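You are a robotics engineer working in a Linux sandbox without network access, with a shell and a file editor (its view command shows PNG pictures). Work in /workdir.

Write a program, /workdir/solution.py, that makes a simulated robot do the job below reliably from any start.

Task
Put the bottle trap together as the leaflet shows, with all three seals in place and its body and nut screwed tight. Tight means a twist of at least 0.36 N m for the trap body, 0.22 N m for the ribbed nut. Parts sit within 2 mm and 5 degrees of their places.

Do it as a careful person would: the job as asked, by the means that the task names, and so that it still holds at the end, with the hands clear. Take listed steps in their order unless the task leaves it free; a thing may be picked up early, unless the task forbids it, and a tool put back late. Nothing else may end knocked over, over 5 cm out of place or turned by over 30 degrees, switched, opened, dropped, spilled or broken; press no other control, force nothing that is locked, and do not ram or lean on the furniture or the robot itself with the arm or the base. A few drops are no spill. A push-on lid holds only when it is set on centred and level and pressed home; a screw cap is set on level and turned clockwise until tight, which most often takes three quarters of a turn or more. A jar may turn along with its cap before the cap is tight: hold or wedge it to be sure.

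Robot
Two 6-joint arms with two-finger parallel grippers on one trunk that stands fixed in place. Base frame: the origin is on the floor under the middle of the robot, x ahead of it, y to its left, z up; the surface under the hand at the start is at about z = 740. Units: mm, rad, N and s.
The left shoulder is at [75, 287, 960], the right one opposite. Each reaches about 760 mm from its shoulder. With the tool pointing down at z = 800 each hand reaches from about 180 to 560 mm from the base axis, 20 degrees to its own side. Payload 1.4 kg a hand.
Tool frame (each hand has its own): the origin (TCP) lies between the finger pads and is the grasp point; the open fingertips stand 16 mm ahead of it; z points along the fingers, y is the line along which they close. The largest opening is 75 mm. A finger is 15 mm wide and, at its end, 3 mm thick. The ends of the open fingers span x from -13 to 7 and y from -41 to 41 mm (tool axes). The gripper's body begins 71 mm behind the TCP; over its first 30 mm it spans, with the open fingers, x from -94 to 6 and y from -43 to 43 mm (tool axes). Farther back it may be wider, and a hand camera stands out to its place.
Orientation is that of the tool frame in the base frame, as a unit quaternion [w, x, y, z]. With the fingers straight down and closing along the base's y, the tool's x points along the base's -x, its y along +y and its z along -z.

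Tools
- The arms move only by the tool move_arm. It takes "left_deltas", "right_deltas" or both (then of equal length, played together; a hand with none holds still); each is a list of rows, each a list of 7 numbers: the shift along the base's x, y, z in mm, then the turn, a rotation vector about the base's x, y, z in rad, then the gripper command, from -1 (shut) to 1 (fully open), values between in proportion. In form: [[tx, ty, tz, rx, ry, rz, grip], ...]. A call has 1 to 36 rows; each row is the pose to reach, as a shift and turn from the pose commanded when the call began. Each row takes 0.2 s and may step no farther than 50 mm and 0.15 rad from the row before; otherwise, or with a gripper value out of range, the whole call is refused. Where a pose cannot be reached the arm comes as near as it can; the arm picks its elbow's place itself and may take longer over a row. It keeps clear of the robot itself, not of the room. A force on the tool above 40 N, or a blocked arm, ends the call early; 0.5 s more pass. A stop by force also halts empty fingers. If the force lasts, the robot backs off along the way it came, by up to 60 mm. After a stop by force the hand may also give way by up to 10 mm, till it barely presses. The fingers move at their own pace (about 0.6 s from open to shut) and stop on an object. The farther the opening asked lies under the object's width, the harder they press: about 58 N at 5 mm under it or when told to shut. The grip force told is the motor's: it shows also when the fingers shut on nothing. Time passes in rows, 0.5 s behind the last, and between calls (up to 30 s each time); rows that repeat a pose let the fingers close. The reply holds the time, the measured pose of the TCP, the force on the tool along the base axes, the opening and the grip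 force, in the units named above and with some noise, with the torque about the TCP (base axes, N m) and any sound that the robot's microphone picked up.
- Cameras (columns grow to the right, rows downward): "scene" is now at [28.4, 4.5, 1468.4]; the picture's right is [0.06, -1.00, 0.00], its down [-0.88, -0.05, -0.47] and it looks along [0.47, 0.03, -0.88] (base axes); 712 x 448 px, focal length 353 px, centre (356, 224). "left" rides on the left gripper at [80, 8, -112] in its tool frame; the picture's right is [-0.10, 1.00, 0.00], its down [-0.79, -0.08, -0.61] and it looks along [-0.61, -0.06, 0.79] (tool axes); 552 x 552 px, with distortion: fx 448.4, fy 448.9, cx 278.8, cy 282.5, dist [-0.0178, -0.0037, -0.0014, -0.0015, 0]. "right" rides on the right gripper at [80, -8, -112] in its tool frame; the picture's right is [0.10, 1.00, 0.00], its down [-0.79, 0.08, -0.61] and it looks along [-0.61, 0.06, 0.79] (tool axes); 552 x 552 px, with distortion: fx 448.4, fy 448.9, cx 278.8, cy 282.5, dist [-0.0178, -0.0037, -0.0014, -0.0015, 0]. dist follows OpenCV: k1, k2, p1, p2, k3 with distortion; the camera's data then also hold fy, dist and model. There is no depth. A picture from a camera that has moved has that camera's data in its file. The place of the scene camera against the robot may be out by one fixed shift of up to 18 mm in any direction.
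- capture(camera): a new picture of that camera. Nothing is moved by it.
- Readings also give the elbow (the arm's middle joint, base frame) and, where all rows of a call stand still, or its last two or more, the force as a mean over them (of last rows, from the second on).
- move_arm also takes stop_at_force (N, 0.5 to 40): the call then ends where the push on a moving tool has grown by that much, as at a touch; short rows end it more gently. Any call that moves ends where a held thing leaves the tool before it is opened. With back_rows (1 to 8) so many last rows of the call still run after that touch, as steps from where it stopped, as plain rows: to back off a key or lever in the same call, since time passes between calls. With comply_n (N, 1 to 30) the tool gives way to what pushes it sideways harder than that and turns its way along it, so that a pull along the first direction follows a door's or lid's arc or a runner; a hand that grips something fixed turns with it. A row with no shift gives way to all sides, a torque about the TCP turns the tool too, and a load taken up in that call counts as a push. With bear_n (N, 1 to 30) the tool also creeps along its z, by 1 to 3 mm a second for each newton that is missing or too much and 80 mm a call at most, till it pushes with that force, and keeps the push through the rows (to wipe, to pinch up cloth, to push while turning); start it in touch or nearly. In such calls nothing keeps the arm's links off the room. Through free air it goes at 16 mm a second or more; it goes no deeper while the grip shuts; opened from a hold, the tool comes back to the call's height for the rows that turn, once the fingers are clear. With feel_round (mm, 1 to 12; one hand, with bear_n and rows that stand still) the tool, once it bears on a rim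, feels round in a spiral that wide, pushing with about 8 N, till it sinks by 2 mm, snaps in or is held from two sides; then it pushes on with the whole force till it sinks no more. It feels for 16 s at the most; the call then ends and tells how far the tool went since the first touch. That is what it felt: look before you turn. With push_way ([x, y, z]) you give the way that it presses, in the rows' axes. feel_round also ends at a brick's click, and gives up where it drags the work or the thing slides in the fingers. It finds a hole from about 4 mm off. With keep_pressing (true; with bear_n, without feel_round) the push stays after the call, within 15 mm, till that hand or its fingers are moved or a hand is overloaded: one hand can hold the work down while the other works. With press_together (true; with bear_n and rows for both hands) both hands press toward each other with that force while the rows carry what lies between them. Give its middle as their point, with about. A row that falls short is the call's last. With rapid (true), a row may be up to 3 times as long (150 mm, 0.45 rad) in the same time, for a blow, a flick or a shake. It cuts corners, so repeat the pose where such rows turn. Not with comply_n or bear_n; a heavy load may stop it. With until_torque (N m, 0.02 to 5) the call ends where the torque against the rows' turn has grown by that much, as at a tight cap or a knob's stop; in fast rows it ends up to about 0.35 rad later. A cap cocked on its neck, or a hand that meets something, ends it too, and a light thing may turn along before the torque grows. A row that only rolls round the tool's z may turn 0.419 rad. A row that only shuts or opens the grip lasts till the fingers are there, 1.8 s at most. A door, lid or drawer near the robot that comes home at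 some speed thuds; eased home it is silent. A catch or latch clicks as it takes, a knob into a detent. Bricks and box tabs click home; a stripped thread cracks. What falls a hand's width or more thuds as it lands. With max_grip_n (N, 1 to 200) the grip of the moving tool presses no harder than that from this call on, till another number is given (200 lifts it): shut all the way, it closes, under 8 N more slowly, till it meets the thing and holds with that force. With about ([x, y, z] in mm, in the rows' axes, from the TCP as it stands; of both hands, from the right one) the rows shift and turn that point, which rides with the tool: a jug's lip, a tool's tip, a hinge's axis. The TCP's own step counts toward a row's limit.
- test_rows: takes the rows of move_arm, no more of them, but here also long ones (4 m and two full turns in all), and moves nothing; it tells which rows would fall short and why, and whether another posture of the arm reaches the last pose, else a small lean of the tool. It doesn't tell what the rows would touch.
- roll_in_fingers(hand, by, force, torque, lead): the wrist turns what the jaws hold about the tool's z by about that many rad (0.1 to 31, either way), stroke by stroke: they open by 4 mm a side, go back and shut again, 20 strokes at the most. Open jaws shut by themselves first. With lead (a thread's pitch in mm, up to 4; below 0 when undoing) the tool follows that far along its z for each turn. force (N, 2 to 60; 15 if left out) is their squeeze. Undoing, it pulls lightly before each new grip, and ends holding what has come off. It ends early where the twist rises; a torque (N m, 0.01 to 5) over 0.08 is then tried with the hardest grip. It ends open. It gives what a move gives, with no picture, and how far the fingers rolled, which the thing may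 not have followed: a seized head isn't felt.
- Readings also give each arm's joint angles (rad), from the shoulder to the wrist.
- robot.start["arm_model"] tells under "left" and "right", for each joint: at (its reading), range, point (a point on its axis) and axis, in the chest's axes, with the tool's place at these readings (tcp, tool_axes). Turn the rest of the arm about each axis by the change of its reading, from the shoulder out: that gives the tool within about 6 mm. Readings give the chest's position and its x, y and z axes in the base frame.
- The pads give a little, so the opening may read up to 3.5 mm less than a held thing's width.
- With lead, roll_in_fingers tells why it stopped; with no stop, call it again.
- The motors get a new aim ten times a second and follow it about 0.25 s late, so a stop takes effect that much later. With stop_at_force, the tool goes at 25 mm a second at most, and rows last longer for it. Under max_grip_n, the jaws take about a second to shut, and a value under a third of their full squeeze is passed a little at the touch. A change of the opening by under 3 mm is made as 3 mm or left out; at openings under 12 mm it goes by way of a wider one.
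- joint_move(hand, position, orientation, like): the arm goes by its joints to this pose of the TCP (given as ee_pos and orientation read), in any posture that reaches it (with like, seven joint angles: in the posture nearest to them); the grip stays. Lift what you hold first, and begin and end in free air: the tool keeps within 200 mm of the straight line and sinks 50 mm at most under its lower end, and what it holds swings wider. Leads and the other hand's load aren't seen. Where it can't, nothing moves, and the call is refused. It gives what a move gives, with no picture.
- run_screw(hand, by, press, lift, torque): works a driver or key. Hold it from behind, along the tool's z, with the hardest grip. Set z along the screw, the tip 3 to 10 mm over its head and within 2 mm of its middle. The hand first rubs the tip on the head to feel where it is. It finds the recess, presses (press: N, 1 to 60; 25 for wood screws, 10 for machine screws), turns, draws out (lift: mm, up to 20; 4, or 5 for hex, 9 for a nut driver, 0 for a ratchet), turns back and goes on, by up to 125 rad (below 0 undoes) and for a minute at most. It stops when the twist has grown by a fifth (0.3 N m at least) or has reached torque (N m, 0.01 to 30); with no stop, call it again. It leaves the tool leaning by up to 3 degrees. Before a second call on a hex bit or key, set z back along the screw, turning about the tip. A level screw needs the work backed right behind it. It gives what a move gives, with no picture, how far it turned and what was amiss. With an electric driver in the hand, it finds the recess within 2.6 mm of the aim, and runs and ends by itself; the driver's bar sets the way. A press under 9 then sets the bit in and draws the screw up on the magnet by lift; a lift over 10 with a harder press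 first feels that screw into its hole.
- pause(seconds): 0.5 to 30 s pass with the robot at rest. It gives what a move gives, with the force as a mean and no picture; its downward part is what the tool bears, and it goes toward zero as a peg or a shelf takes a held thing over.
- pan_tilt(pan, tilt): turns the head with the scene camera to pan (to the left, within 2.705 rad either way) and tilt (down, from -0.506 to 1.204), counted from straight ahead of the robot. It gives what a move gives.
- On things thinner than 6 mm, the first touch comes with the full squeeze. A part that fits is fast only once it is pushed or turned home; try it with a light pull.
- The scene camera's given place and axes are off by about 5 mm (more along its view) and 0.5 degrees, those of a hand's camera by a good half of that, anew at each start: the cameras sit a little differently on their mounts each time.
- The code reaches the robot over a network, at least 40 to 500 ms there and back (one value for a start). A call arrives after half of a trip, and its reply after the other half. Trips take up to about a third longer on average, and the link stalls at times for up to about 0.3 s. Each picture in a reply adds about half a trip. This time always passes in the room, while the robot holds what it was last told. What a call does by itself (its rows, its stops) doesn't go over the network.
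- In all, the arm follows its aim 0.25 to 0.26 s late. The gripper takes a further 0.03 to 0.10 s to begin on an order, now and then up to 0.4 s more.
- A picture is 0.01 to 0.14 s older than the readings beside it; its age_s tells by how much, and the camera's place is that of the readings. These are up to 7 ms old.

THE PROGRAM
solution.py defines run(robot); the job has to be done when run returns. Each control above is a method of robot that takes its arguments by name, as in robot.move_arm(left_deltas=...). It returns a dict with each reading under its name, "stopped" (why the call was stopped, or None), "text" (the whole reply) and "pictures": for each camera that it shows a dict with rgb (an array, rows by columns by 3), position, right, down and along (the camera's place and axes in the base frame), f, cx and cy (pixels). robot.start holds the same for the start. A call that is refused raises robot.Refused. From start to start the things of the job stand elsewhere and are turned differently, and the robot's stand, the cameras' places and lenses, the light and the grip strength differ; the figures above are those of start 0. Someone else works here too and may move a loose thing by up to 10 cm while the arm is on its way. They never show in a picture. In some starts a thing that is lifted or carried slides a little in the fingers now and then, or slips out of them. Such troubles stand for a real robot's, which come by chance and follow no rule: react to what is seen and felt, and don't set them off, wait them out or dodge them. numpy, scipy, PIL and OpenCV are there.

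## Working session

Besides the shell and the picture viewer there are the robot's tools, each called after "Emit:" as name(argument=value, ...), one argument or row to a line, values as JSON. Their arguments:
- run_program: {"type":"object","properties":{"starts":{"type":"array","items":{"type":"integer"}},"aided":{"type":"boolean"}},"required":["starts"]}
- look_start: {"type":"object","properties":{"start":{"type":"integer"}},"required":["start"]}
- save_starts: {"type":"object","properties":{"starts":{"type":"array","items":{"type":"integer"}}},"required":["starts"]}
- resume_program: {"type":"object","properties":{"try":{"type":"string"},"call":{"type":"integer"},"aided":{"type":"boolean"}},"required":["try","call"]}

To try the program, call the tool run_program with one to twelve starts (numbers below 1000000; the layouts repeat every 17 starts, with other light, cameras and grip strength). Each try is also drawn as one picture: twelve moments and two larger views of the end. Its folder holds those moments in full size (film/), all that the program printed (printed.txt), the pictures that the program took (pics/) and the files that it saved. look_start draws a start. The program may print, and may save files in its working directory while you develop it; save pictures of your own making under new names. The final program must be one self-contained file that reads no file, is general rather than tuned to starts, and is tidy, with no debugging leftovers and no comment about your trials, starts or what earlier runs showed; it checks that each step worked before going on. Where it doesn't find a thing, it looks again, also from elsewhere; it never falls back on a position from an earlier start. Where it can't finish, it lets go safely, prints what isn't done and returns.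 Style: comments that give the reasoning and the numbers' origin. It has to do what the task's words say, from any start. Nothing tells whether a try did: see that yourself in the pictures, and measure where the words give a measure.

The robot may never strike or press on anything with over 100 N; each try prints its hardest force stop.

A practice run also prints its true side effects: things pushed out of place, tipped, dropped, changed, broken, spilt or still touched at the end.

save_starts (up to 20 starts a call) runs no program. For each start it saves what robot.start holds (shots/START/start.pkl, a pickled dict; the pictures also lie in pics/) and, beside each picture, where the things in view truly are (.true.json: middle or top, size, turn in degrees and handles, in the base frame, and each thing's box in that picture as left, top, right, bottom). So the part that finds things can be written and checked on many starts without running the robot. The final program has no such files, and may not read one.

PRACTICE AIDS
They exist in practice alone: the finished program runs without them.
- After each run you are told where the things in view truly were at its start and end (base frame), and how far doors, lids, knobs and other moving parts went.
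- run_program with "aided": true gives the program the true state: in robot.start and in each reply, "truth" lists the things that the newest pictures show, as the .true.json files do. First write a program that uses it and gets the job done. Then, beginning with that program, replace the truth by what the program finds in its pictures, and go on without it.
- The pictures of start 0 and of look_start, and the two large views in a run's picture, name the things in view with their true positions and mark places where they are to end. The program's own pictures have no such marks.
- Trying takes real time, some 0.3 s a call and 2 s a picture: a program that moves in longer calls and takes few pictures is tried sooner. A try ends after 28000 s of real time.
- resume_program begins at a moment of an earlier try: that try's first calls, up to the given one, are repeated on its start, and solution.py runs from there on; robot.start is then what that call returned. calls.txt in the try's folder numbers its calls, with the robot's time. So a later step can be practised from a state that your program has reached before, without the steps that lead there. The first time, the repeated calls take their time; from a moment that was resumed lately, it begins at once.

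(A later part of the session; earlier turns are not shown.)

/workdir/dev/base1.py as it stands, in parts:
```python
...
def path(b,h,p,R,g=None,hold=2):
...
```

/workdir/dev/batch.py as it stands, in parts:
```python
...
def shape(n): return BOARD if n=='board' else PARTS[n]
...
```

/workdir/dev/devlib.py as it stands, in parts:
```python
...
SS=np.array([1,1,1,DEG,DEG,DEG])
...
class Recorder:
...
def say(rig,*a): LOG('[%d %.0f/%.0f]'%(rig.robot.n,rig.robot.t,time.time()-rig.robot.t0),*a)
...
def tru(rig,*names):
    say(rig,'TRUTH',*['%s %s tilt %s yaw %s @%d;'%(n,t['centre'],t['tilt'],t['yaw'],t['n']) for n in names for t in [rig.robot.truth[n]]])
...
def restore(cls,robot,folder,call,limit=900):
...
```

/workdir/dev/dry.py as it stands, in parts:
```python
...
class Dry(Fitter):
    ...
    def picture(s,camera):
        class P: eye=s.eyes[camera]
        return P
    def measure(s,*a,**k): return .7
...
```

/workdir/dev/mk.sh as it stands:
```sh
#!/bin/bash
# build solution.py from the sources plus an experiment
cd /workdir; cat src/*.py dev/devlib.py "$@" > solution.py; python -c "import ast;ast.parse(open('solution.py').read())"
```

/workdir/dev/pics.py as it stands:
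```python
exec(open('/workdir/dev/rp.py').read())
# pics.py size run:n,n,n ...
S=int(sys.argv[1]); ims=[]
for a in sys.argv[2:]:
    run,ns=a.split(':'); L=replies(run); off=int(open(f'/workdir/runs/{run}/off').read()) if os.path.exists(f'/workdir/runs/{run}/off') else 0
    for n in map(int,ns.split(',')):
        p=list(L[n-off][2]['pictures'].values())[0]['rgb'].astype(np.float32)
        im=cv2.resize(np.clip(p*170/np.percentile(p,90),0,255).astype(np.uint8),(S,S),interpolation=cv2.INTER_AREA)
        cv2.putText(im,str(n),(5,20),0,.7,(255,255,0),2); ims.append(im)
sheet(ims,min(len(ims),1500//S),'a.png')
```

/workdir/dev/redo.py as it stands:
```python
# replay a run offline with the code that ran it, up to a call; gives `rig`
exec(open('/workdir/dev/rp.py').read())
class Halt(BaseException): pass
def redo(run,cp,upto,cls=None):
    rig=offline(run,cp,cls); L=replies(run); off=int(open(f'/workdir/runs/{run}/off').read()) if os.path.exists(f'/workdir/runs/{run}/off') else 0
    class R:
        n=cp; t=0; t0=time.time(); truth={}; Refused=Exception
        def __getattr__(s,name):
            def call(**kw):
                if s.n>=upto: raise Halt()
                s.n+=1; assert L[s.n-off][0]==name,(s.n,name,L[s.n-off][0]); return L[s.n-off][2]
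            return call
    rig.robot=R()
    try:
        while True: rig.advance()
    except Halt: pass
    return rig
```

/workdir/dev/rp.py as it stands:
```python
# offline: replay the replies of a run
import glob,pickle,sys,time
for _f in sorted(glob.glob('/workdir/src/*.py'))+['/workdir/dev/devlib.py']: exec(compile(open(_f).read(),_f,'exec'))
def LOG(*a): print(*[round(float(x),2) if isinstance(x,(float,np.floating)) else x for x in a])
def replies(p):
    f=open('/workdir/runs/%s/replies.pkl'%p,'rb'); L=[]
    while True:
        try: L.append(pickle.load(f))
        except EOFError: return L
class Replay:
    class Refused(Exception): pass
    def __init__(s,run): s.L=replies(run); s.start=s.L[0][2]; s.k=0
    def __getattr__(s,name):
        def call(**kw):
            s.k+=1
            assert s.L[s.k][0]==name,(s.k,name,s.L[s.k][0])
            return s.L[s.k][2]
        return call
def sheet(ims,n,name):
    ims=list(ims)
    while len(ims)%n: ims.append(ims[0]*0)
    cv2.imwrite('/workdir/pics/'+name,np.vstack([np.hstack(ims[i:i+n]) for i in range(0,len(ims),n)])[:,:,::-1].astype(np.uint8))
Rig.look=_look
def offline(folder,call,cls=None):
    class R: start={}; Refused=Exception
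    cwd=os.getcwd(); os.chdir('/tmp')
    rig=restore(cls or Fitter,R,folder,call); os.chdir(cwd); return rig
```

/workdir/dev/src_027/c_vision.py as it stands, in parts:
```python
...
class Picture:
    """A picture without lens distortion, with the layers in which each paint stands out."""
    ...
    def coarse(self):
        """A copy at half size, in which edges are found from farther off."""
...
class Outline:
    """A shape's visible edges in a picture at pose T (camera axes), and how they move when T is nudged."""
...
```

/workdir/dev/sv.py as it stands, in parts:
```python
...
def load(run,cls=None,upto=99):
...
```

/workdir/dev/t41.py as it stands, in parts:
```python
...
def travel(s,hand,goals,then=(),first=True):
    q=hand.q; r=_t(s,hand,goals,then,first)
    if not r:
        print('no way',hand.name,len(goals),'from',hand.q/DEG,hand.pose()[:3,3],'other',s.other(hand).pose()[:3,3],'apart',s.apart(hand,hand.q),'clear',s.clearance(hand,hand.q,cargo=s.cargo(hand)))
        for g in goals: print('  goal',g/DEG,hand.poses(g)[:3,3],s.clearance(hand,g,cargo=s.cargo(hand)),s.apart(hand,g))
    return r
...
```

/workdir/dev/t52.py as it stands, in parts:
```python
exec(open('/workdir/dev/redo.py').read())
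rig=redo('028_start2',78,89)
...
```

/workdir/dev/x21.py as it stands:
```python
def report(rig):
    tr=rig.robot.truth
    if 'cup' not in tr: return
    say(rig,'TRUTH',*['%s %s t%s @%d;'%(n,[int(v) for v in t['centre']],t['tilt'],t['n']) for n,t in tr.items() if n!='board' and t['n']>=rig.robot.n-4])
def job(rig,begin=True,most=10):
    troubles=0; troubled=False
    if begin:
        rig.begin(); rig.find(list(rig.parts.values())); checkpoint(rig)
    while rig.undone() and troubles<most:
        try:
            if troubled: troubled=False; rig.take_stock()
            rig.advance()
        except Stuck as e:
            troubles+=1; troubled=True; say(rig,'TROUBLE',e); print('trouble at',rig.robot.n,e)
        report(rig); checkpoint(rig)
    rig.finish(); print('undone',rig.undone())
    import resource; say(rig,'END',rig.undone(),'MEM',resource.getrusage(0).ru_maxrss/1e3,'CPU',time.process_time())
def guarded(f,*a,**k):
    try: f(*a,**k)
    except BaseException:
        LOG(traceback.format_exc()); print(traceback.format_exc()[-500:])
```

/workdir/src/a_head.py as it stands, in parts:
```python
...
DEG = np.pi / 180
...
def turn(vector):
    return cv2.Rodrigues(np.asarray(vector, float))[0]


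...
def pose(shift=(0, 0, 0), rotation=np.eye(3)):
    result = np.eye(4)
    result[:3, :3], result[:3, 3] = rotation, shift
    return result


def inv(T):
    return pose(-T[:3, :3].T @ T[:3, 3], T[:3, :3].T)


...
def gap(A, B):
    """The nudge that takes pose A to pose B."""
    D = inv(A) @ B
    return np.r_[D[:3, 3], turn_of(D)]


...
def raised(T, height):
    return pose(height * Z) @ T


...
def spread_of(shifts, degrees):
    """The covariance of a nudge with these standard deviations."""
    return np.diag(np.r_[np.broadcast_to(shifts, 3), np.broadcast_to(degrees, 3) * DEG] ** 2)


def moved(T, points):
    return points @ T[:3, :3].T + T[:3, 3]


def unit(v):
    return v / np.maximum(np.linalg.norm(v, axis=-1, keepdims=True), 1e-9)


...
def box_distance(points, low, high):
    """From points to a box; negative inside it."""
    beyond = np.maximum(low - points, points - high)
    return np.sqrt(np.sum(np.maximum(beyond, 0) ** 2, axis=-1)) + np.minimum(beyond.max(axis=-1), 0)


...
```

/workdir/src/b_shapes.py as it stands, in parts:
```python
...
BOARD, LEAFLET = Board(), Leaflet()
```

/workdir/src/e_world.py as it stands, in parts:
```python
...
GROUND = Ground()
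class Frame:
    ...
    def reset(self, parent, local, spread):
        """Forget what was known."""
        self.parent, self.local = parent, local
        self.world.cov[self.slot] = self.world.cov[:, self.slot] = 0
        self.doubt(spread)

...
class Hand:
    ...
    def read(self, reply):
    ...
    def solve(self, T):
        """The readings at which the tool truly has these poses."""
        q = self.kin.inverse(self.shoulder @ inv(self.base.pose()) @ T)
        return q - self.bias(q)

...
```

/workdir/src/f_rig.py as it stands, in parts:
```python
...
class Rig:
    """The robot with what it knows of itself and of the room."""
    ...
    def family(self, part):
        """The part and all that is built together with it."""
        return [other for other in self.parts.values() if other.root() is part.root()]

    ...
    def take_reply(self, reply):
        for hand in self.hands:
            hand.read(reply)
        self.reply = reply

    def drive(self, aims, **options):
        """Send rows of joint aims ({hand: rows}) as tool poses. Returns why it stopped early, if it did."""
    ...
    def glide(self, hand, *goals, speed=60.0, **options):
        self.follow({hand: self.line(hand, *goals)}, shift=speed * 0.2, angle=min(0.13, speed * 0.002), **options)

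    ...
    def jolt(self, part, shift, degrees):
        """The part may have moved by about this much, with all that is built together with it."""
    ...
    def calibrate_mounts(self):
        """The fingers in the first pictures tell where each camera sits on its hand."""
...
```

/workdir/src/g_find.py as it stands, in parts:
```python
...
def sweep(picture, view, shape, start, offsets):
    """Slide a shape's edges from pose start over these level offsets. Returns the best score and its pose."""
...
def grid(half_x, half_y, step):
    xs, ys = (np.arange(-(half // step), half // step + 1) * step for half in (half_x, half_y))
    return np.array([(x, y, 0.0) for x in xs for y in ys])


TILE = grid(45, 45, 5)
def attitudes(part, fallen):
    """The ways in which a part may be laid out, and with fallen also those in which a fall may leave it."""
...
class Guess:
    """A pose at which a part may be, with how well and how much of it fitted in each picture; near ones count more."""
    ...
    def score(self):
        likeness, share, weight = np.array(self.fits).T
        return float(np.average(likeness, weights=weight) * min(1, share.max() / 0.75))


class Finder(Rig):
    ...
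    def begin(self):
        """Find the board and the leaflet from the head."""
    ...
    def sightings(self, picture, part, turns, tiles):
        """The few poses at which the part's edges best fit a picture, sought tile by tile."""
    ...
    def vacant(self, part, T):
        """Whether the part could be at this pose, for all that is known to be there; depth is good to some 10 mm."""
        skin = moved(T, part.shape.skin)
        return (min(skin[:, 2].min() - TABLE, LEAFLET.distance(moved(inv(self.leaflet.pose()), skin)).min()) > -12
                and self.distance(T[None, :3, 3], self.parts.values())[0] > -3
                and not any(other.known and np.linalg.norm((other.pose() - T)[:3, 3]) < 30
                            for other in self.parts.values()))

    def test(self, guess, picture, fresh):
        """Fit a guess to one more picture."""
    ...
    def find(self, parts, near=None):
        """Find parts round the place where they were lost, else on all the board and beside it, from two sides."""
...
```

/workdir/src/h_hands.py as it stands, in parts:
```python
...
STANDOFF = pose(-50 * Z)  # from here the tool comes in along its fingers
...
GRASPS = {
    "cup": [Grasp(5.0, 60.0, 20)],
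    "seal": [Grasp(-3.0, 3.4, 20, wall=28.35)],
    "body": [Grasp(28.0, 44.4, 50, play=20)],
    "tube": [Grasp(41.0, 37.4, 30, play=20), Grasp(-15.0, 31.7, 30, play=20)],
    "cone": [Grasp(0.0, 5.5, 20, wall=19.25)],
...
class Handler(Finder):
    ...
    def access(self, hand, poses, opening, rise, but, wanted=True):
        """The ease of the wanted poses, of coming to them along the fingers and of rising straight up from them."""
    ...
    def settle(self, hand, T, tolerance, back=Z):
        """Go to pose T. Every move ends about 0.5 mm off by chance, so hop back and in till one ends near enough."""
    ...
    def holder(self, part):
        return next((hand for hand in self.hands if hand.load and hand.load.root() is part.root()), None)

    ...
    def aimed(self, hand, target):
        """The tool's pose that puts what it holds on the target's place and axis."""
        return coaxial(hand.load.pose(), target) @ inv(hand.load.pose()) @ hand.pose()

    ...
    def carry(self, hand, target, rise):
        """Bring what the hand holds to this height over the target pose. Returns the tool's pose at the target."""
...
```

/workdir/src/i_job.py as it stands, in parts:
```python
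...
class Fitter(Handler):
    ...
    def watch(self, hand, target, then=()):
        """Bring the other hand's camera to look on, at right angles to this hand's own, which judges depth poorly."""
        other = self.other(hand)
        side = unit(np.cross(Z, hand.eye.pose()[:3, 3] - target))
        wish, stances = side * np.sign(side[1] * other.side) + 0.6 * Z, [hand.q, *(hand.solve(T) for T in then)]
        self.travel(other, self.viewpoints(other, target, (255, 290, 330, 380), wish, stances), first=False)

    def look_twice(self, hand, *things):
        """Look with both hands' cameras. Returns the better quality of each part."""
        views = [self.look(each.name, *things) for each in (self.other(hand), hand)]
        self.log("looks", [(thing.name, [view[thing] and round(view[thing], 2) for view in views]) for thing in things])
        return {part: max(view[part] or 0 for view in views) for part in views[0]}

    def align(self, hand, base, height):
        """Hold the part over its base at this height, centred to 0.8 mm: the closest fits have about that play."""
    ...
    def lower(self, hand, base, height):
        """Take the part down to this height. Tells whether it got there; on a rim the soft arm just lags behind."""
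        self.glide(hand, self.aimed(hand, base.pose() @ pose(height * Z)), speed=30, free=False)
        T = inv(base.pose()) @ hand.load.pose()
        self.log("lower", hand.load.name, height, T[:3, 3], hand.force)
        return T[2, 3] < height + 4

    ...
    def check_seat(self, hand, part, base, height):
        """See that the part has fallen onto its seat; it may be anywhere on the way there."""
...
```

View /workdir/pics/a.png

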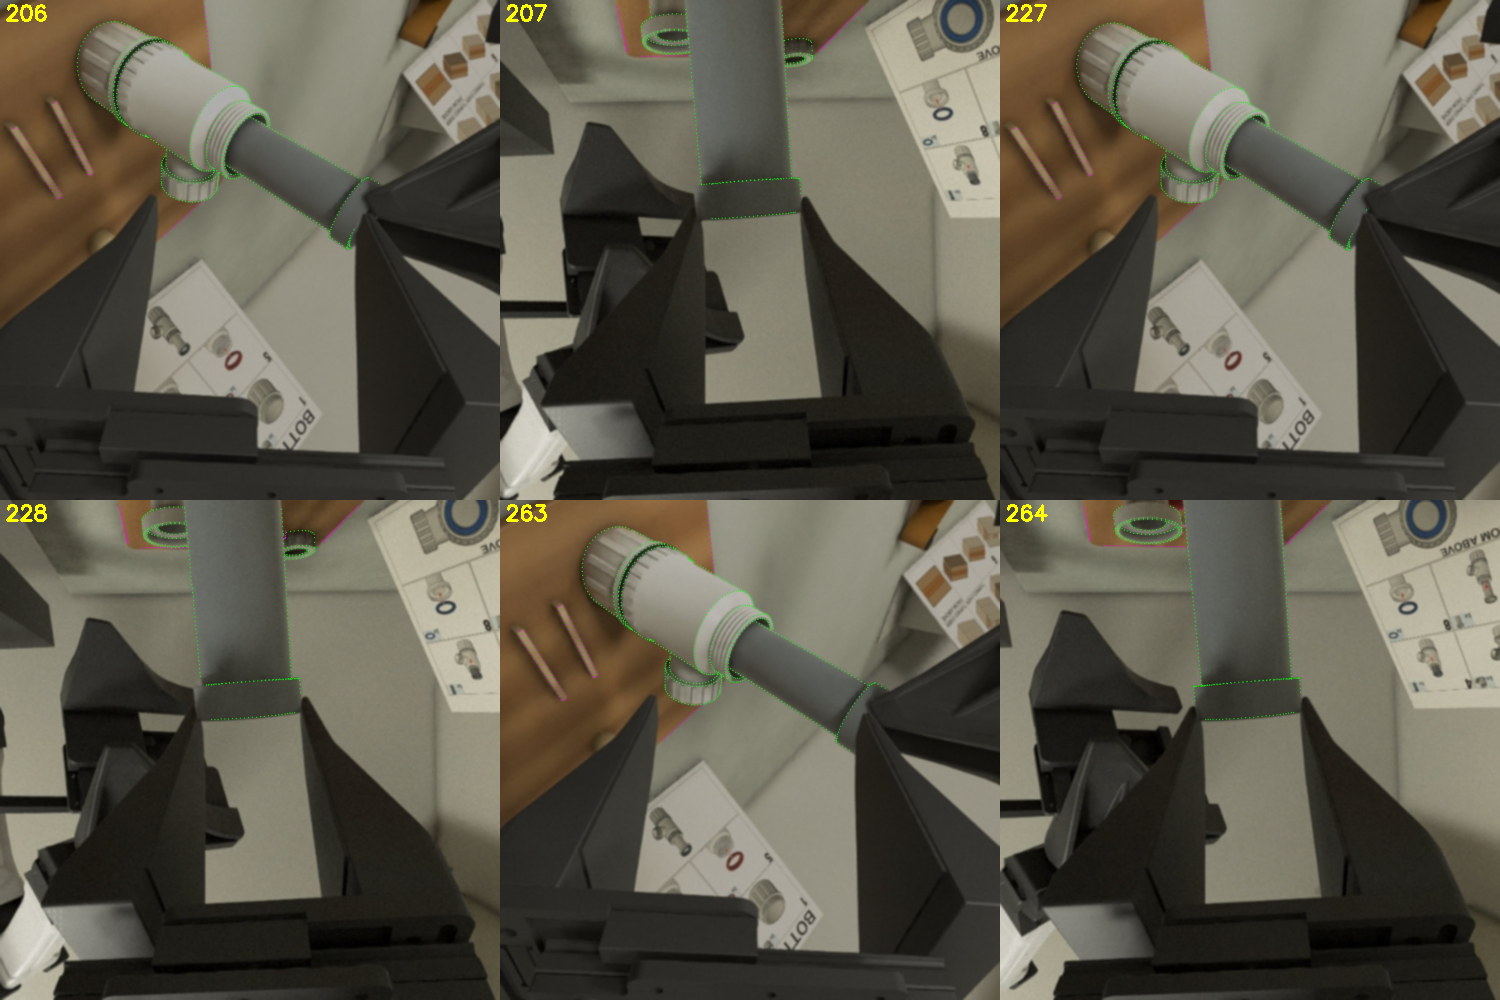

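```bash
cd /workdir && python dev/pics.py 370 028_start2:9,16,19,29,35,41,45,47
```

```text
(no output)
```

View /workdir/pics/a.png

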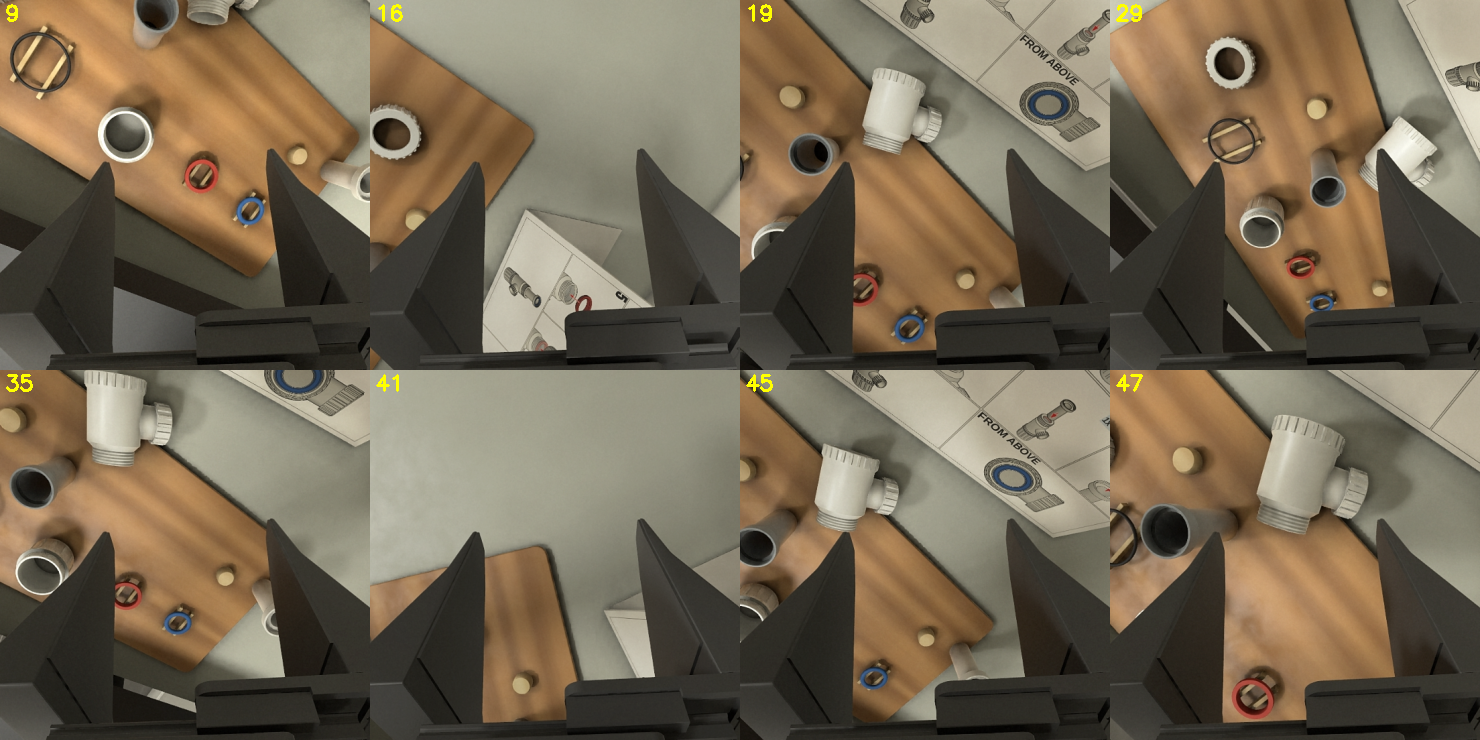

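```bash
cd /workdir && cat > dev/t53.py <<'E'
exec(open('/workdir/dev/redo.py').read())
run='028_start2'
truth=offline(run,47); Tb=inv(truth.board.pose())@truth.parts['body'].pose(); print(Tb)
class F(Fitter):
    def revise(s,guesses,pictures,parts,fallen,tiles):
        if s.robot.n in (19,35,45):
            p=pictures[0]; part=s.parts['body']; T=s.board.pose()@Tb
            view, skin = p.view @ inv(s.board.pose()), s.skin(s.family(part), part)
            found = [sweep(p.coarse(), view, part.shape, pose(tile - (skin @ R[2]).min() * Z, R), TILE) for tile in tiles for R in attitudes(part,False) if np.linalg.norm(tile-T[:3,3])<110]
            found.sort(key=lambda h:-h[0])
            for sc,G in found[:6]: print('   near',round(sc,3),gap(T,G)/SS,s.vacant(part,G))
            print('   true',sweep(p.coarse(),view,part.shape,T,grid(6,6,2))[0])
            for G in s.sightings(p,part,attitudes(part,False),tiles):
                g=Guess(part,G); s.test(g,p,True); print('   chosen',sweep(p.coarse(),view,part.shape,G,grid(1,1,2))[0],gap(T,G)/SS,g.score(),gap(T,g.pose)/SS)
        return super().revise(guesses,pictures,parts,fallen,tiles)
rig=F(Recorder(Replay(run),keep=False))
rig.begin(); rig.find(list(rig.parts.values()))
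E
python dev/t53.py 2>&1 | grep -v snapshot
```

```text
[[  0.8   0.3   0.5 -20.1]
 [  0.5   0.1  -0.9 130.4]
 [ -0.3   1.    0.   25.7]
 [  0.    0.    0.    1. ]]
[5 6/6] found nut 0.83 [-196.5   -5.4    9. ] [-0.1 -0.2 10. ] [(0.61, 'seal'), (0.53, 'seal'), (0.35, 'tube')]
[7 17/11] found seal 0.94 [-115.   -50.     9.9] [-0.  0. 10.] [(0.43, 'tube'), (0.36, 'cup'), (0.35, 'tube')]
[9 24/17] found washer 0.95 [198.1 -49.6   5.9] [ 0.1  0.3 10. ] [(0.88, 'cone'), (0.71, 'cup'), (0.41, 'pipe')]
[9 24/17] found cone 0.88 [105.6 -49.3  11.4] [ 0.3 -0.1 10. ] [(0.71, 'cup'), (0.41, 'pipe'), (0.38, 'tube')]
[9 24/17] found cup 0.71 [ -0.5 -58.8  25.2] [ 0.  -0.1 10. ] [(0.41, 'pipe'), (0.38, 'tube'), (0.35, 'tube')]
[14 42/21] found pipe 0.65 [266.9  66.3  40.5] [-0. -0. 10.] [(0.4, 'tube'), (0.38, 'tube'), (0.35, 'tube')]
   near 0.332 [  15.5   -2.8  -13.  -109.3  -16.1 -125.7] True
   near 0.321 [ 15.5  -2.8 -13.   14.3 -97.2  12.4] True
   near 0.313 [ -66.   -16.9  -11.  -125.7  -18.5 -111.3] True
   near 0.308 [ 11.8  -3.9  -3.8 -12.   81.4  13.8] True
   near 0.307 [-3.8  1.8  0.7  1.2 -8.  16.7] True
   near 0.296 [  15.5   -2.8  -13.  -125.7  -18.5 -111.3] True
   true 0.42904719710350037
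   chosen 0.2922832667827606 [  15.5   -2.8  -13.  -109.3  -16.1 -125.7] 0.274277087366447 [  15.5   -2.8  -13.  -109.3  -16.1 -125.7]
   chosen 0.29038888216018677 [ 15.5  -2.8 -13.   14.3 -97.2  12.4] 0.2654977102442311 [ 15.5  -2.8 -13.   14.3 -97.2  12.4]
   chosen 0.3162134289741516 [ -66.   -16.9  -11.  -125.7  -18.5 -111.3] 0.27371857370852776 [ -69.1  -13.1   -5.6 -121.3  -18.8 -119.3]
   chosen 0.29038888216018677 [ 15.5  -2.8 -13.   14.3 -97.2  12.4] 0.26549771024423097 [ 15.5  -2.8 -13.   14.3 -97.2  12.4]
[19 54/25] found tube 0.76 [-45.   45.5  49.2] [ 0.   0.1 10. ] [(0.38, 'tube'), (0.34, 'tube')]
   near 0.238 [ 2.6 -6.7 -2.9  1.2 -8.  16.7] True
   near 0.232 [ 17.   -2.4 -12.8  12.1 -82.4  13.7] True
   near 0.228 [ -68.   -17.5   37.1   16.5 -112.1   10.9] True
   near 0.227 [ 20.1   9.   11.  -14.1  96.2  12.5] True
   near 0.226 [  17.    -2.4  -12.8 -125.7  -18.5 -111.3] True
   near 0.226 [ 7.  -5.4 -1.  -1.   6.9 16.7] True
   true 0.38749998807907104
   chosen 0.25653204321861267 [ 118.2   38.5  265.7  -72.1  -10.6 -148. ] 0.1893512031494836 [ 118.2   38.5  265.7  -72.1  -10.6 -148. ]
   chosen 0.16529081761837006 [ 76.6  26.  214.6  10.  -67.6  14.7] 0.20579928190305039 [ 76.6  26.  214.6  10.  -67.6  14.7]
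   chosen 0.24404259026050568 [113.7  37.1 301.1 -16.3 111.   11. ] 0.24194650623941935 [113.7  37.1 301.1 -16.3 111.   11. ]
   chosen 0.24061498045921326 [ 118.2   38.5  265.7   18.7 -127.     9.1] 0.23466887722129529 [ 118.2   38.5  265.7   18.7 -127.     9.1]
   near 0.362 [ 0.3  3.1 -3.5 -1.   6.9 16.7] True
   near 0.352 [  0.3   3.1  -3.5 176.8  26.  -10.7] True
   near 0.323 [ 0.3  3.1 -3.5  1.2 -8.  16.7] True
   near 0.308 [ 18.   -2.1  -1.7 -14.1  96.2  12.5] True
   near 0.266 [   0.3    3.1   -3.5 -176.5  -26.   -12.4] True
   near 0.265 [   4.1   -6.2  -18.8 -176.5  -26.   -12.4] True
   true 0.5180000066757202
   chosen 0.31960031390190125 [ 0.3  3.1 -3.5 -1.   6.9 16.7] 0.6101326099543143 [-1.2  0.9 -0.1 -1.9  0.3 -0.5]
   chosen 0.3248234987258911 [  0.3   3.1  -3.5 176.8  26.  -10.7] 0.3584719930660265 [  -0.4   -1.6   -3.2 -173.6    0.5    5.4]
   chosen 0.18588337302207947 [ 18.   -2.1  -1.7 -14.1  96.2  12.5] 0.21072662147051366 [ 18.   -2.1  -1.7 -14.1  96.2  12.5]
   chosen 0.3248234987258911 [  0.3   3.1  -3.5 176.8  26.  -10.7] 0.3584719930660265 [  -0.4   -1.6   -3.2 -173.6    0.5    5.4]
[47 113/48] found body 0.63 [-20.1 130.4  25.7] [-9.2 -3.9  0. ] [(0.38, 'body'), (0.32, 'body'), (0.32, 'body')]
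```

```bash
cd /workdir && cat > dev/t54.py <<'E'
# collect survey pictures with the final poses of all parts (board axes)
exec(open('/workdir/dev/redo.py').read())
Rig.log=lambda *a:None
out=[]
for run in sorted(glob.glob('/workdir/runs/028_start*')+glob.glob('/workdir/runs/027_start*')):
    run=os.path.basename(run); cps=sorted(glob.glob(f'/workdir/runs/{run}/cp*.pkl'))
    if not cps: continue
    n=int(cps[0][-7:-4]); fin=offline(run,n); B=inv(fin.board.pose())
    poses={k:B@p.pose() for k,p in fin.parts.items()}
    tr=fin.robot.truth
    print(run,n,'body x',poses['body'][:3,0]*10,'z',poses['body'][:3,2]*10,'at',poses['body'][:3,3])
    L=replies(run); rig=Fitter(Recorder(Replay(run),keep=False)); rig.calibrate_mounts()
    for k in ('board','leaflet'):
        t=getattr(rig,k); t.reset(GROUND,getattr(fin,k).pose(),spread_of((8,8,.1),(.03,.03,1))); t.found=True
    for i,(name,kw,r) in enumerate(L[1:n+1],1):
        if name!='capture': rig.take_reply(r)
        elif kw['camera']!='scene':
            rig.robot.r.k=i-1; p=rig.picture(kw['camera']); q=rig.measure(p,rig.board,.3)
            view=inv(p.eye.pose())@rig.board.pose()
            if q: out.append(dict(run=run,n=i,data=r['pictures'][kw['camera']],free=np.packbits(p.free),view=view,poses=poses,board=rig.board.pose(),leaflet=rig.leaflet.pose()))
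pickle.dump(out,open('/workdir/dev/surveys.pkl','wb')); print(len(out))
E
python dev/t54.py
```

```text
027_start17 27 body x [-9.7  1.9 -1.4] z [ 2.   9.8 -0.4] at [-195.7  -54.7   29.9]
027_start19 17 body x [ 8.4  4.6 -3. ] z [ 4.8 -8.8  0.1] at [-20.4 129.2  26.4]
027_start20 31 body x [ 3.   9.  -3.2] z [ 9.5 -3.1  0.1] at [-51.3 137.4  25.8]
027_start23 28 body x [-4.7 -8.4 -2.7] z [ 8.6 -5.1  0.9] at [-293.7   81.9   26.1]
027_start24 40 body x [-3.6  9.2 -1.5] z [9.3 3.6 0. ] at [-263.8   55.8   24.2]
027_start25 11 body x [ 8.7 -4.8 -1. ] z [-4.6 -8.7  1.9] at [-68.8 142.   27.8]
027_start31 17 body x [-9.9  1.  -1.3] z [ 1.1  9.9 -0.5] at [-85.   27.6  27.8]
027_start32 15 body x [-0.6  9.9 -1.3] z [10.   0.5 -0.4] at [-134.5   25.7   27.4]
027_start33 24 body x [ 8.4 -5.2 -1.5] z [-5.3 -8.5 -0.4] at [-259.4   49.8   24.5]
028_start1 16 body x [9.4 3.5 0.4] z [ 3.5 -9.3 -0.5] at [-152.8   70.4   27.8]
028_start12 21 body x [-1.1 -9.8 -1.8] z [-9.9  1.2 -0.3] at [-232.9  -16.7   27.2]
028_start13 23 body x [ 6.   7.8 -1.7] z [ 7.9 -6.2 -0.5] at [-202.8   97.3   28.8]
028_start2 47 body x [ 8.3  4.7 -2.9] z [ 4.9 -8.7  0. ] at [-20.1 130.4  25.7]
028_start4 18 body x [-9.3 -3.5 -1.3] z [-3.5  9.4 -0.4] at [-223.2  -73.    28.6]
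028_start5 20 body x [ 9.9 -0.2 -1.2] z [ -0.2 -10.   -0.3] at [-177.2   76.9   27.9]
028_start7 35 body x [-3.6  9.2 -1.6] z [9.3 3.7 0.2] at [-261.8   54.6   22.6]
028_start9 18 body x [-8.6 -4.9 -1.3] z [-4.9  8.7 -0.5] at [-241.3  -22.4   27.9]
138
```

```bash
cd /workdir && cat > dev/t55.py <<'E'
exec(open('/workdir/dev/redo.py').read())
Rig.log=lambda *a:None
D=pickle.load(open('/workdir/dev/surveys.pkl','rb'))
rig=offline('028_start2',47)
for p in rig.parts.values(): p.found=False
names=sys.argv[1].split(','); part_i,parts_n=map(int,sys.argv[2].split('/'))
res=collections.defaultdict(list); t0=time.process_time()
for d in D[part_i::parts_n]:
    P=Picture(d['data']); P.free=np.unpackbits(d['free'])[:P.free.size].reshape(P.free.shape); P.view=d['view']
    rig.board.local,rig.leaflet.local=d['board'],d['leaflet']
    tiles = grid(540, 360, 90); tiles[box_distance(tiles[:, :2], -BOARD.HALF, BOARD.HALF) > 0, 2] = -10
    tiles=moved(d['board'],tiles[(np.abs(tiles[:,0])<400)&(np.abs(tiles[:,1])<240)])
    for n in names:
        part=rig.parts[n]; T=d['poses'][n]
        if (d['run'],n) in (('028_start9','nut'),('027_start23','body'),('027_start20','pipe'),('027_start33','tube')): continue
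        o=Outline(P,part.shape,P.view@T)
        vis=len(o.pixels)/o.whole
        if .02<vis<.8: continue
        W=d['board']@T; true=0; false=0
        for G in rig.sightings(P,part,attitudes(part,False),tiles):
            g=Guess(part,G); rig.test(g,P,True)
            if not rig.vacant(part,g.pose): continue
            if np.linalg.norm((g.pose-W)[:3,3])<14 and g.pose[:3,2]@W[:3,2]>.95: true=max(true,g.score())
            else:
                if g.score()>.55: print('  false',d['run'],d['n'],n,round(g.score(),2),(inv(d['board'])@g.pose)[:3,3],g.pose[:3,2]*10,'true at',T[:3,3])
                false=max(false,g.score())
        if vis>=.8:
            g=Guess(part,W); rig.test(g,P,True)
            res[n].append((true,false,g.score()))
            if true<.42: print('miss',d['run'],d['n'],n,round(true,2),round(false,2),'ideal',round(g.score(),2),'dist',np.linalg.norm((P.view@T)[:3,3]).round(),T[:3,2]*10)
for n,r in res.items():
    r=np.array(r); print(n,len(r),'recall',np.mean(r[:,0]>.42).round(2),'ideal',np.mean(r[:,2]>.42).round(2),'beats',np.mean(r[:,0]>r[:,1]).round(2))
print('cpu',time.process_time()-t0)
E
(python dev/t55.py body,cup,nut 0/1 > /tmp/a.txt &  python dev/t55.py tube,pipe,seal 0/1 > /tmp/b.txt; wait); cat /tmp/a.txt /tmp/b.txt
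```

```text
miss 027_start19 9 body 0 0.32 ideal 0.42 dist 479.0 [ 4.8 -8.8  0.1]
  false 027_start23 20 nut 0.6 [ -3.1 -95.7  19.4] [-4.2 -1.5  9. ] true at [-38.3 141.2   6.2]
miss 027_start24 15 nut 0 0.34 ideal 0.64 dist 608.0 [0.  3.3 9.4]
  false 027_start24 37 cup 0.57 [-117.2  -48.2   25.9] [-1.5 -1.3  9.8] true at [-163.8  147.8   17.7]
  false 027_start25 9 nut 0.73 [ -21.6 -111.3    1. ] [-1.5 -1.8  9.7] true at [74.  84.7  9.1]
  false 027_start25 9 nut 0.57 [ 156.2 -123.1    7.1] [1.5 0.2 9.9] true at [74.  84.7  9.1]
miss 027_start32 11 body 0 0.28 ideal 0.56 dist 303.0 [10.   0.5 -0.4]
miss 027_start32 15 cup 0 0.5 ideal 0.62 dist 477.0 [-0.1  2.9  9.6]
  false 027_start33 14 cup 0.68 [-21.3 133.9  22.1] [ 0.  0. 10.] true at [-15.2 134.9  36. ]
miss 027_start33 14 cup 0 0.68 ideal 0.67 dist 429.0 [ 0. -0. 10.]
miss 027_start33 14 nut 0 0.53 ideal 0.68 dist 398.0 [ 0.1 -3.5  9.4]
  false 027_start33 16 nut 0.57 [  37.8 -144.3    7.6] [ 1.3 -0.2  9.9] true at [ 245.4 -140.4    8.2]
  false 028_start2 9 nut 0.57 [  0.7 -59.4  21.6] [-1.  -0.3  9.9] true at [-196.5   -5.4    9.6]
  false 028_start2 19 nut 0.67 [-52.7  31.   -1.8] [ 2.2 -1.2  9.7] true at [-196.5   -5.4    9.6]
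  false 028_start2 29 cup 0.56 [-120.1  -40.2   18.3] [0.9 0.7 9.9] true at [ -0.5 -58.8  27.3]
  false 028_start2 31 nut 0.65 [248.9  51.8  24.6] [ 1.2 -3.3  9.4] true at [-196.5   -5.4    9.6]
  false 028_start2 31 nut 0.56 [249.3  45.8  15.3] [ 3.3 -0.3  9.4] true at [-196.5   -5.4    9.6]
miss 028_start2 35 body 0 0.25 ideal 0.59 dist 351.0 [ 4.9 -8.7  0. ]
  false 028_start2 39 nut 0.65 [234.8  39.5  10.5] [ 0.6 -5.2  8.5] true at [-196.5   -5.4    9.6]
  false 028_start2 39 nut 0.58 [244.   40.9  19.2] [ 3.5 -0.   9.4] true at [-196.5   -5.4    9.6]
  false 028_start2 47 nut 0.55 [-73.7   5.8  13.5] [-0.1 -0.1 10. ] true at [-196.5   -5.4    9.6]
  false 028_start7 22 nut 0.68 [ 43.7 139.1  12.8] [-0.8 -0.6  9.9] true at [ 42.9 144.    4.2]
  false 028_start7 22 nut 0.59 [ 46.  137.9  19.1] [-0.4  1.4  9.9] true at [ 42.9 144.    4.2]
body 32 recall 0.91 ideal 0.97 beats 0.91
cup 31 recall 0.94 ideal 1.0 beats 0.94
nut 36 recall 0.94 ideal 1.0 beats 0.92
cpu 165.847254649
  false 027_start17 9 tube 0.59 [ 176.8 -183.9    5.9] [-9.8 -0.4  1.8] true at [-98.3  96.8  48.5]
  false 027_start17 9 pipe 0.61 [ 168.6 -175.2   17.6] [ 9.9  1.2 -0.5] true at [ 172.7 -176.7   10.2]
  false 027_start17 9 pipe 0.63 [-107.   -59.5   41.3] [-1.  -0.6  9.9] true at [ 172.7 -176.7   10.2]
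  false 027_start17 9 pipe 0.61 [ 168.6 -175.2   17.6] [ 9.9  1.2 -0.5] true at [ 172.7 -176.7   10.2]
  false 027_start17 12 tube 0.59 [ 173.6 -183.2    8. ] [-9.8 -0.5  1.8] true at [-98.3  96.8  48.5]
  false 027_start17 14 pipe 0.59 [269.4 -14.1  35.6] [ 0.2 -0.1 10. ] true at [ 172.7 -176.7   10.2]
  false 027_start19 7 pipe 0.62 [-197.8   -7.7   42.7] [-0.5  0.8 10. ] true at [267.4  66.7  41.4]
  false 027_start20 31 tube 0.55 [  93.1 -183.5    9.2] [-10.    0.1   0.1] true at [-205.   182.8    8.8]
miss 027_start24 21 tube 0.38 0.33 ideal 0.35 dist 375.0 [ 1.9 -9.8  0.1]
  false 027_start24 37 pipe 0.58 [-114.1  -54.    42.5] [ 0.2 -0.3 10. ] true at [-52.1  47.9  41.4]
  false 027_start32 15 pipe 0.62 [-112.4  -62.3   37.6] [-1.7 -1.1  9.8] true at [  -6.4 -101.2   41.4]
  false 028_start1 14 pipe 0.61 [ 256.6 -110.5   46.2] [-1.6  0.9  9.8] true at [233.1  69.1  41.4]
  false 028_start2 21 seal 0.58 [-201.8  -14.3   22.3] [-2.9  1.8  9.4] true at [-115.   -50.    10.9]
miss 028_start7 18 tube 0 0.37 ideal 0.44 dist 270.0 [ 1.8 -9.8  0.3]
  false 028_start7 22 pipe 0.56 [ 51.4 133.1  47.9] [-0.9 -0.2 10. ] true at [-53.1  48.6  41.4]
pipe 29 recall 1.0 ideal 1.0 beats 1.0
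tube 29 recall 0.93 ideal 0.97 beats 0.9
seal 38 recall 1.0 ideal 1.0 beats 1.0
cpu 146.336236336
```

```bash
cd /workdir && cat > dev/x23.py <<'E'
def rel(rig,part,base):
    T=inv(base.pose())@part.pose(); return T
def tube_trials(rig):
    hand=rig.holder(rig.parts['tube']); part,base=rig.parts['tube'],rig.parts['body']
    T=rig.carry(hand,raised(base.pose(),2),107); rig.watch(hand,base.pose()[:3,3]+41*Z,[T,T@STANDOFF])
    rig.align(hand,base,94); rig.lower(hand,base,81.5)
    k=0
    for variant in ('star','wobble','both','star','wobble','both','star','wobble','both','feel','feel'):
        k+=1
        try: rig.align(hand,base,77.7)
        except Stuck as e: say(rig,e)
        off=1.6*np.array([np.cos(k*2.4),np.sin(k*2.4),0])
        B=base.pose()@pose(off)
        rig.glide(hand,rig.aimed(hand,B@pose(69*Z)),speed=30,free=False)
        T=rel(rig,part,base); say(rig,variant,'down',off,T[:3,3])
        if T[2,3]>71:
            if variant=='feel':
                rig.drive({hand:np.array([hand.aim]*3)},bear_n=3,feel_round=3,push_way=[0,0,-1]); hand.aim=hand.q
            else:
                a=np.arange(1,25)*np.pi/4; r=np.minimum(np.minimum(a/4,1),a[::-1]/2-.39)
                lat={'star':3,'wobble':0,'both':2}[variant]; tilt={'star':0,'wobble':4,'both':3}[variant]*DEG
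                P=[B@pose((lat*s*np.cos(x),lat*s*np.sin(x),69-48.45),turn(tilt*s*np.array([-np.sin(x),np.cos(x),0])))@pose(48.45*Z) for x,s in zip(a,r)]
                q=hand.solve(np.array([rig.aimed(hand,p) for p in P]))
                rig.drive({hand:q+hand.trim})
            T=rel(rig,part,base); say(rig,variant,'after',T[:3,3],'IN' if T[2,3]<71 else 'blocked')
        rig.glide(hand,rig.aimed(hand,base.pose()@pose(80*Z)),speed=30)
        rig.jolt(base,2,1); rig.look_twice(hand,base,part); tru(rig,'cup')
def ring_trials(rig,name,base,height):
    part,base=rig.parts[name],rig.parts[base]; grasp=GRASPS[name][0]; hand=rig.hands[name=='seal']
    for drag in (0,5,5):
        T=rel(rig,part,base); high=-unit(T[:3,2]*[1,1,0]); wall=abs(grasp.poses[11,0,1,3])
        radial=part.pose()[:3,:3]@unit((T[:3,:3].T@high)*[1,1,0])
        top=part.pose()[:3,3]+wall*radial+part.shape.half*Z
        out=unit(radial*[1,1,0]); way=out if name=='seal' else -out
        P=np.array([pose(top,np.c_[np.cross(s*out,-Z),s*out,-Z]@turn(Y*t*DEG))@pose(-(16+7*abs(np.sin(t*DEG)))*Z) for s in (1,-1) for t in (0,-15,15)])
        e=rig.access(hand,raised(P,8),6,25,[part]); P=P[np.argmax(e-.01*np.array([0,1,1,0,1,1]))]; say(rig,'ease',e)
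        tool=inv(part.pose())@P
        hand.grip=-1
        rig.travel(hand,[hand.solve(P@STANDOFF)],[P])
        for so in (20,6):
            rig.jolt(part,1,1); rig.jolt(base,1,1); rig.look_twice(hand,base,part); rig.settle(hand,raised(part.pose()@tool,so),1)
        P=part.pose()@tool
        rig.glide(hand,raised(P,-3),speed=30,free=False); say(rig,'pressed',hand.pose()[:3,3]-P[:3,3],hand.force)
        if drag: rig.glide(hand,pose(drag*way-3*Z)@P,speed=30,free=False); say(rig,'dragged',hand.pose()[:3,3]-P[:3,3],way)
        rig.glide(hand,raised(hand.pose(),40))
        try: rig.check_seat(hand,part,base,height); tru(rig,name,base.name); return
        except Stuck as e: say(rig,e); tru(rig,name,base.name)
def run(robot):
    t=robot.start['time_s']
    if t>600: guarded(ring_trials,restore(Fitter,robot,'028_start13',374),'washer','pipe',38)
    elif t>300: guarded(tube_trials,restore(Fitter,robot,'028_start5',231))
    else: guarded(ring_trials,restore(Fitter,robot,'028_start1',55),'seal','cup',17.4)
E
dev/mk.sh dev/x21.py dev/x23.py
```

```text
(no output)
```

Emit:
resume_program(
  try="028_start1",
  call=55,
  aided=true,
)

```text
start 1: the program ran to its end; ended at 162 s after 28 calls; force stops 0; side effects: none; picture: runs/029_start1/film.png
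truly, at the start (base frame, mm): trap cup middle [474.0, -28.0, 777.0], turned -57.0 degrees; cup seal middle [283.0, 85.0, 761.0], turned -84.0 degrees; dip tube middle [234.0, -38.0, 798.0], turned 170.0 degrees; cone washer middle [307.0, -134.0, 763.0], turned -84.0 degrees; inlet pipe middle [436.0, -248.0, 791.0], turned -157.0 degrees; flat washer middle [317.0, -224.0, 761.0], turned -84.0 degrees; trap body middle [404.0, 124.0, 779.0], turned -63.0 degrees; ribbed nut middle [264.0, -293.0, 759.0], turned 14.0 degrees; trap parts board middle [345.0, -24.0, 752.0], turned -84.0 degrees; trap leaflet middle [673.0, -15.0, 873.0], turned -83.0 degrees
truly, at the end (base frame, mm): trap cup middle [354.0, -12.0, 777.0], turned -65.0 degrees; cup seal middle [354.0, -12.0, 794.0], turned -57.0 degrees; dip tube middle [234.0, -38.0, 798.0], turned 170.0 degrees; cone washer middle [307.0, -134.0, 763.0], turned -84.0 degrees; inlet pipe middle [436.0, -248.0, 791.0], turned -157.0 degrees; flat washer middle [317.0, -224.0, 761.0], turned -84.0 degrees; trap body middle [404.0, 124.0, 779.0], turned -63.0 degrees; ribbed nut middle [264.0, -293.0, 759.0], turned 14.0 degrees; trap parts board middle [345.0, -24.0, 752.0], turned -84.0 degrees; trap leaflet middle [673.0, -15.0, 873.0], turned -83.0 degrees
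```

Emit:
resume_program(
  try="028_start5",
  call=231,
  aided=true,
)

```text
start 5: the program ran to its end; ended at 614 s after 177 calls; force stops 0; side effects: trap dip is still touched; picture: runs/030_start5/film.png
truly, at the start (base frame, mm): trap cup middle [516.0, -108.0, 777.0], turned 129.0 degrees; cup seal middle [356.0, 74.0, 761.0], turned -87.0 degrees; dip tube middle [473.0, 304.0, 757.0], turned 3.0 degrees; cone washer middle [366.0, -146.0, 763.0], turned -87.0 degrees; inlet pipe middle [322.0, -51.0, 791.0], turned 99.0 degrees; flat washer middle [370.0, -236.0, 761.0], turned -87.0 degrees; trap body middle [480.0, 129.0, 777.0], turned -89.0 degrees; ribbed nut middle [510.0, -272.0, 759.0], turned -132.0 degrees; trap parts board middle [411.0, -39.0, 752.0], turned -87.0 degrees
truly, at the end (base frame, mm): trap cup middle [280.0, 155.0, 779.0], turned -142.0 degrees; cup seal middle [281.0, 155.0, 796.0], turned -101.0 degrees; dip tube middle [287.0, 149.0, 900.0], turned -87.0 degrees; cone washer middle [366.0, -146.0, 763.0], turned -87.0 degrees; inlet pipe middle [322.0, -51.0, 791.0], turned 99.0 degrees; flat washer middle [370.0, -236.0, 761.0], turned -87.0 degrees; trap body middle [296.0, 147.0, 837.0], turned -21.0 degrees; ribbed nut middle [510.0, -273.0, 759.0], turned -132.0 degrees; trap parts board middle [411.0, -39.0, 752.0], turned -87.0 degrees
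ine 2073, in guarded
    try: f(*a,**k)
         ~^^^^^^^^
  File "solution.py", line 2102, in tube_trials
    rig.jolt(base,2,1); rig.look_twice(hand,base,part); tru(rig,'cup')
                        ~~~~~~~~~~~~~~^^^^^^^^^^^^^^^^
  File "solution.py", line 1731, in look_twice
    self.log("looks", [(thing.name, [view[thing] and round(view[thing], 2) for view in views]) for thing in things])
                                     ~~~~^^^^^^^
KeyError: <<run_path>.Thing object at 0x7f1dca5a0640>
```

Emit:
resume_program(
  try="028_start13",
  call=374,
  aided=true,
)

```text
start 13: the program ran to its end; ended at 719 s after 2 calls; force stops 0; side effects: none; picture: runs/031_start13/film.png
truly, at the start (base frame, mm): trap cup middle [397.0, 102.0, 777.0], turned -68.0 degrees; cup seal middle [403.0, 213.0, 761.0], turned -92.0 degrees; dip tube middle [543.0, 111.0, 798.0], turned 164.0 degrees; cone washer middle [396.0, -7.0, 763.0], turned -92.0 degrees; inlet pipe middle [576.0, -29.0, 791.0], turned 153.0 degrees; flat washer middle [393.0, -97.0, 761.0], turned -92.0 degrees; trap body middle [564.0, 287.0, 776.0], turned -40.0 degrees; ribbed nut middle [496.0, 45.0, 759.0], turned 168.0 degrees; trap parts board middle [450.0, 96.0, 752.0], turned -92.0 degrees
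truly, at the end (base frame, mm): trap cup middle [469.0, 84.0, 777.0], turned -104.0 degrees; cone washer middle [469.0, 84.0, 877.0], turned -95.0 degrees; inlet pipe middle [469.0, 85.0, 906.0], turned 169.0 degrees; flat washer middle [467.0, 85.0, 947.0], turned -72.0 degrees; trap body middle [473.0, 97.0, 836.0], turned 72.0 degrees; ribbed nut middle [469.0, 84.0, 875.0], turned -129.0 degrees; trap parts board middle [450.0, 96.0, 752.0], turned -92.0 degrees; trap leaflet middle [776.0, 120.0, 873.0], turned -96.0 degrees
Traceback (most recent call last):
  File "solution.py", line 2073, in guarded
    try: f(*a,**k)
         ~^^^^^^^^
  File "solution.py", line 2114, in ring_trials
    rig.travel(hand,[hand.solve(P@STANDOFF)],[P])
    ~~~~~~~~~~^^^^^^^^^^^^^^^^^^^^^^^^^^^^^^^^^^^
  File "solution.py", line 1003, in travel
    self.follow({hand: path})
    ~~~~~~~~~~~^^^^^^^^^^^^^^
  File "solution.py", line 951, in follow
    raise Stuck(stopped)
<run_path>.Stuck: out of reach
```

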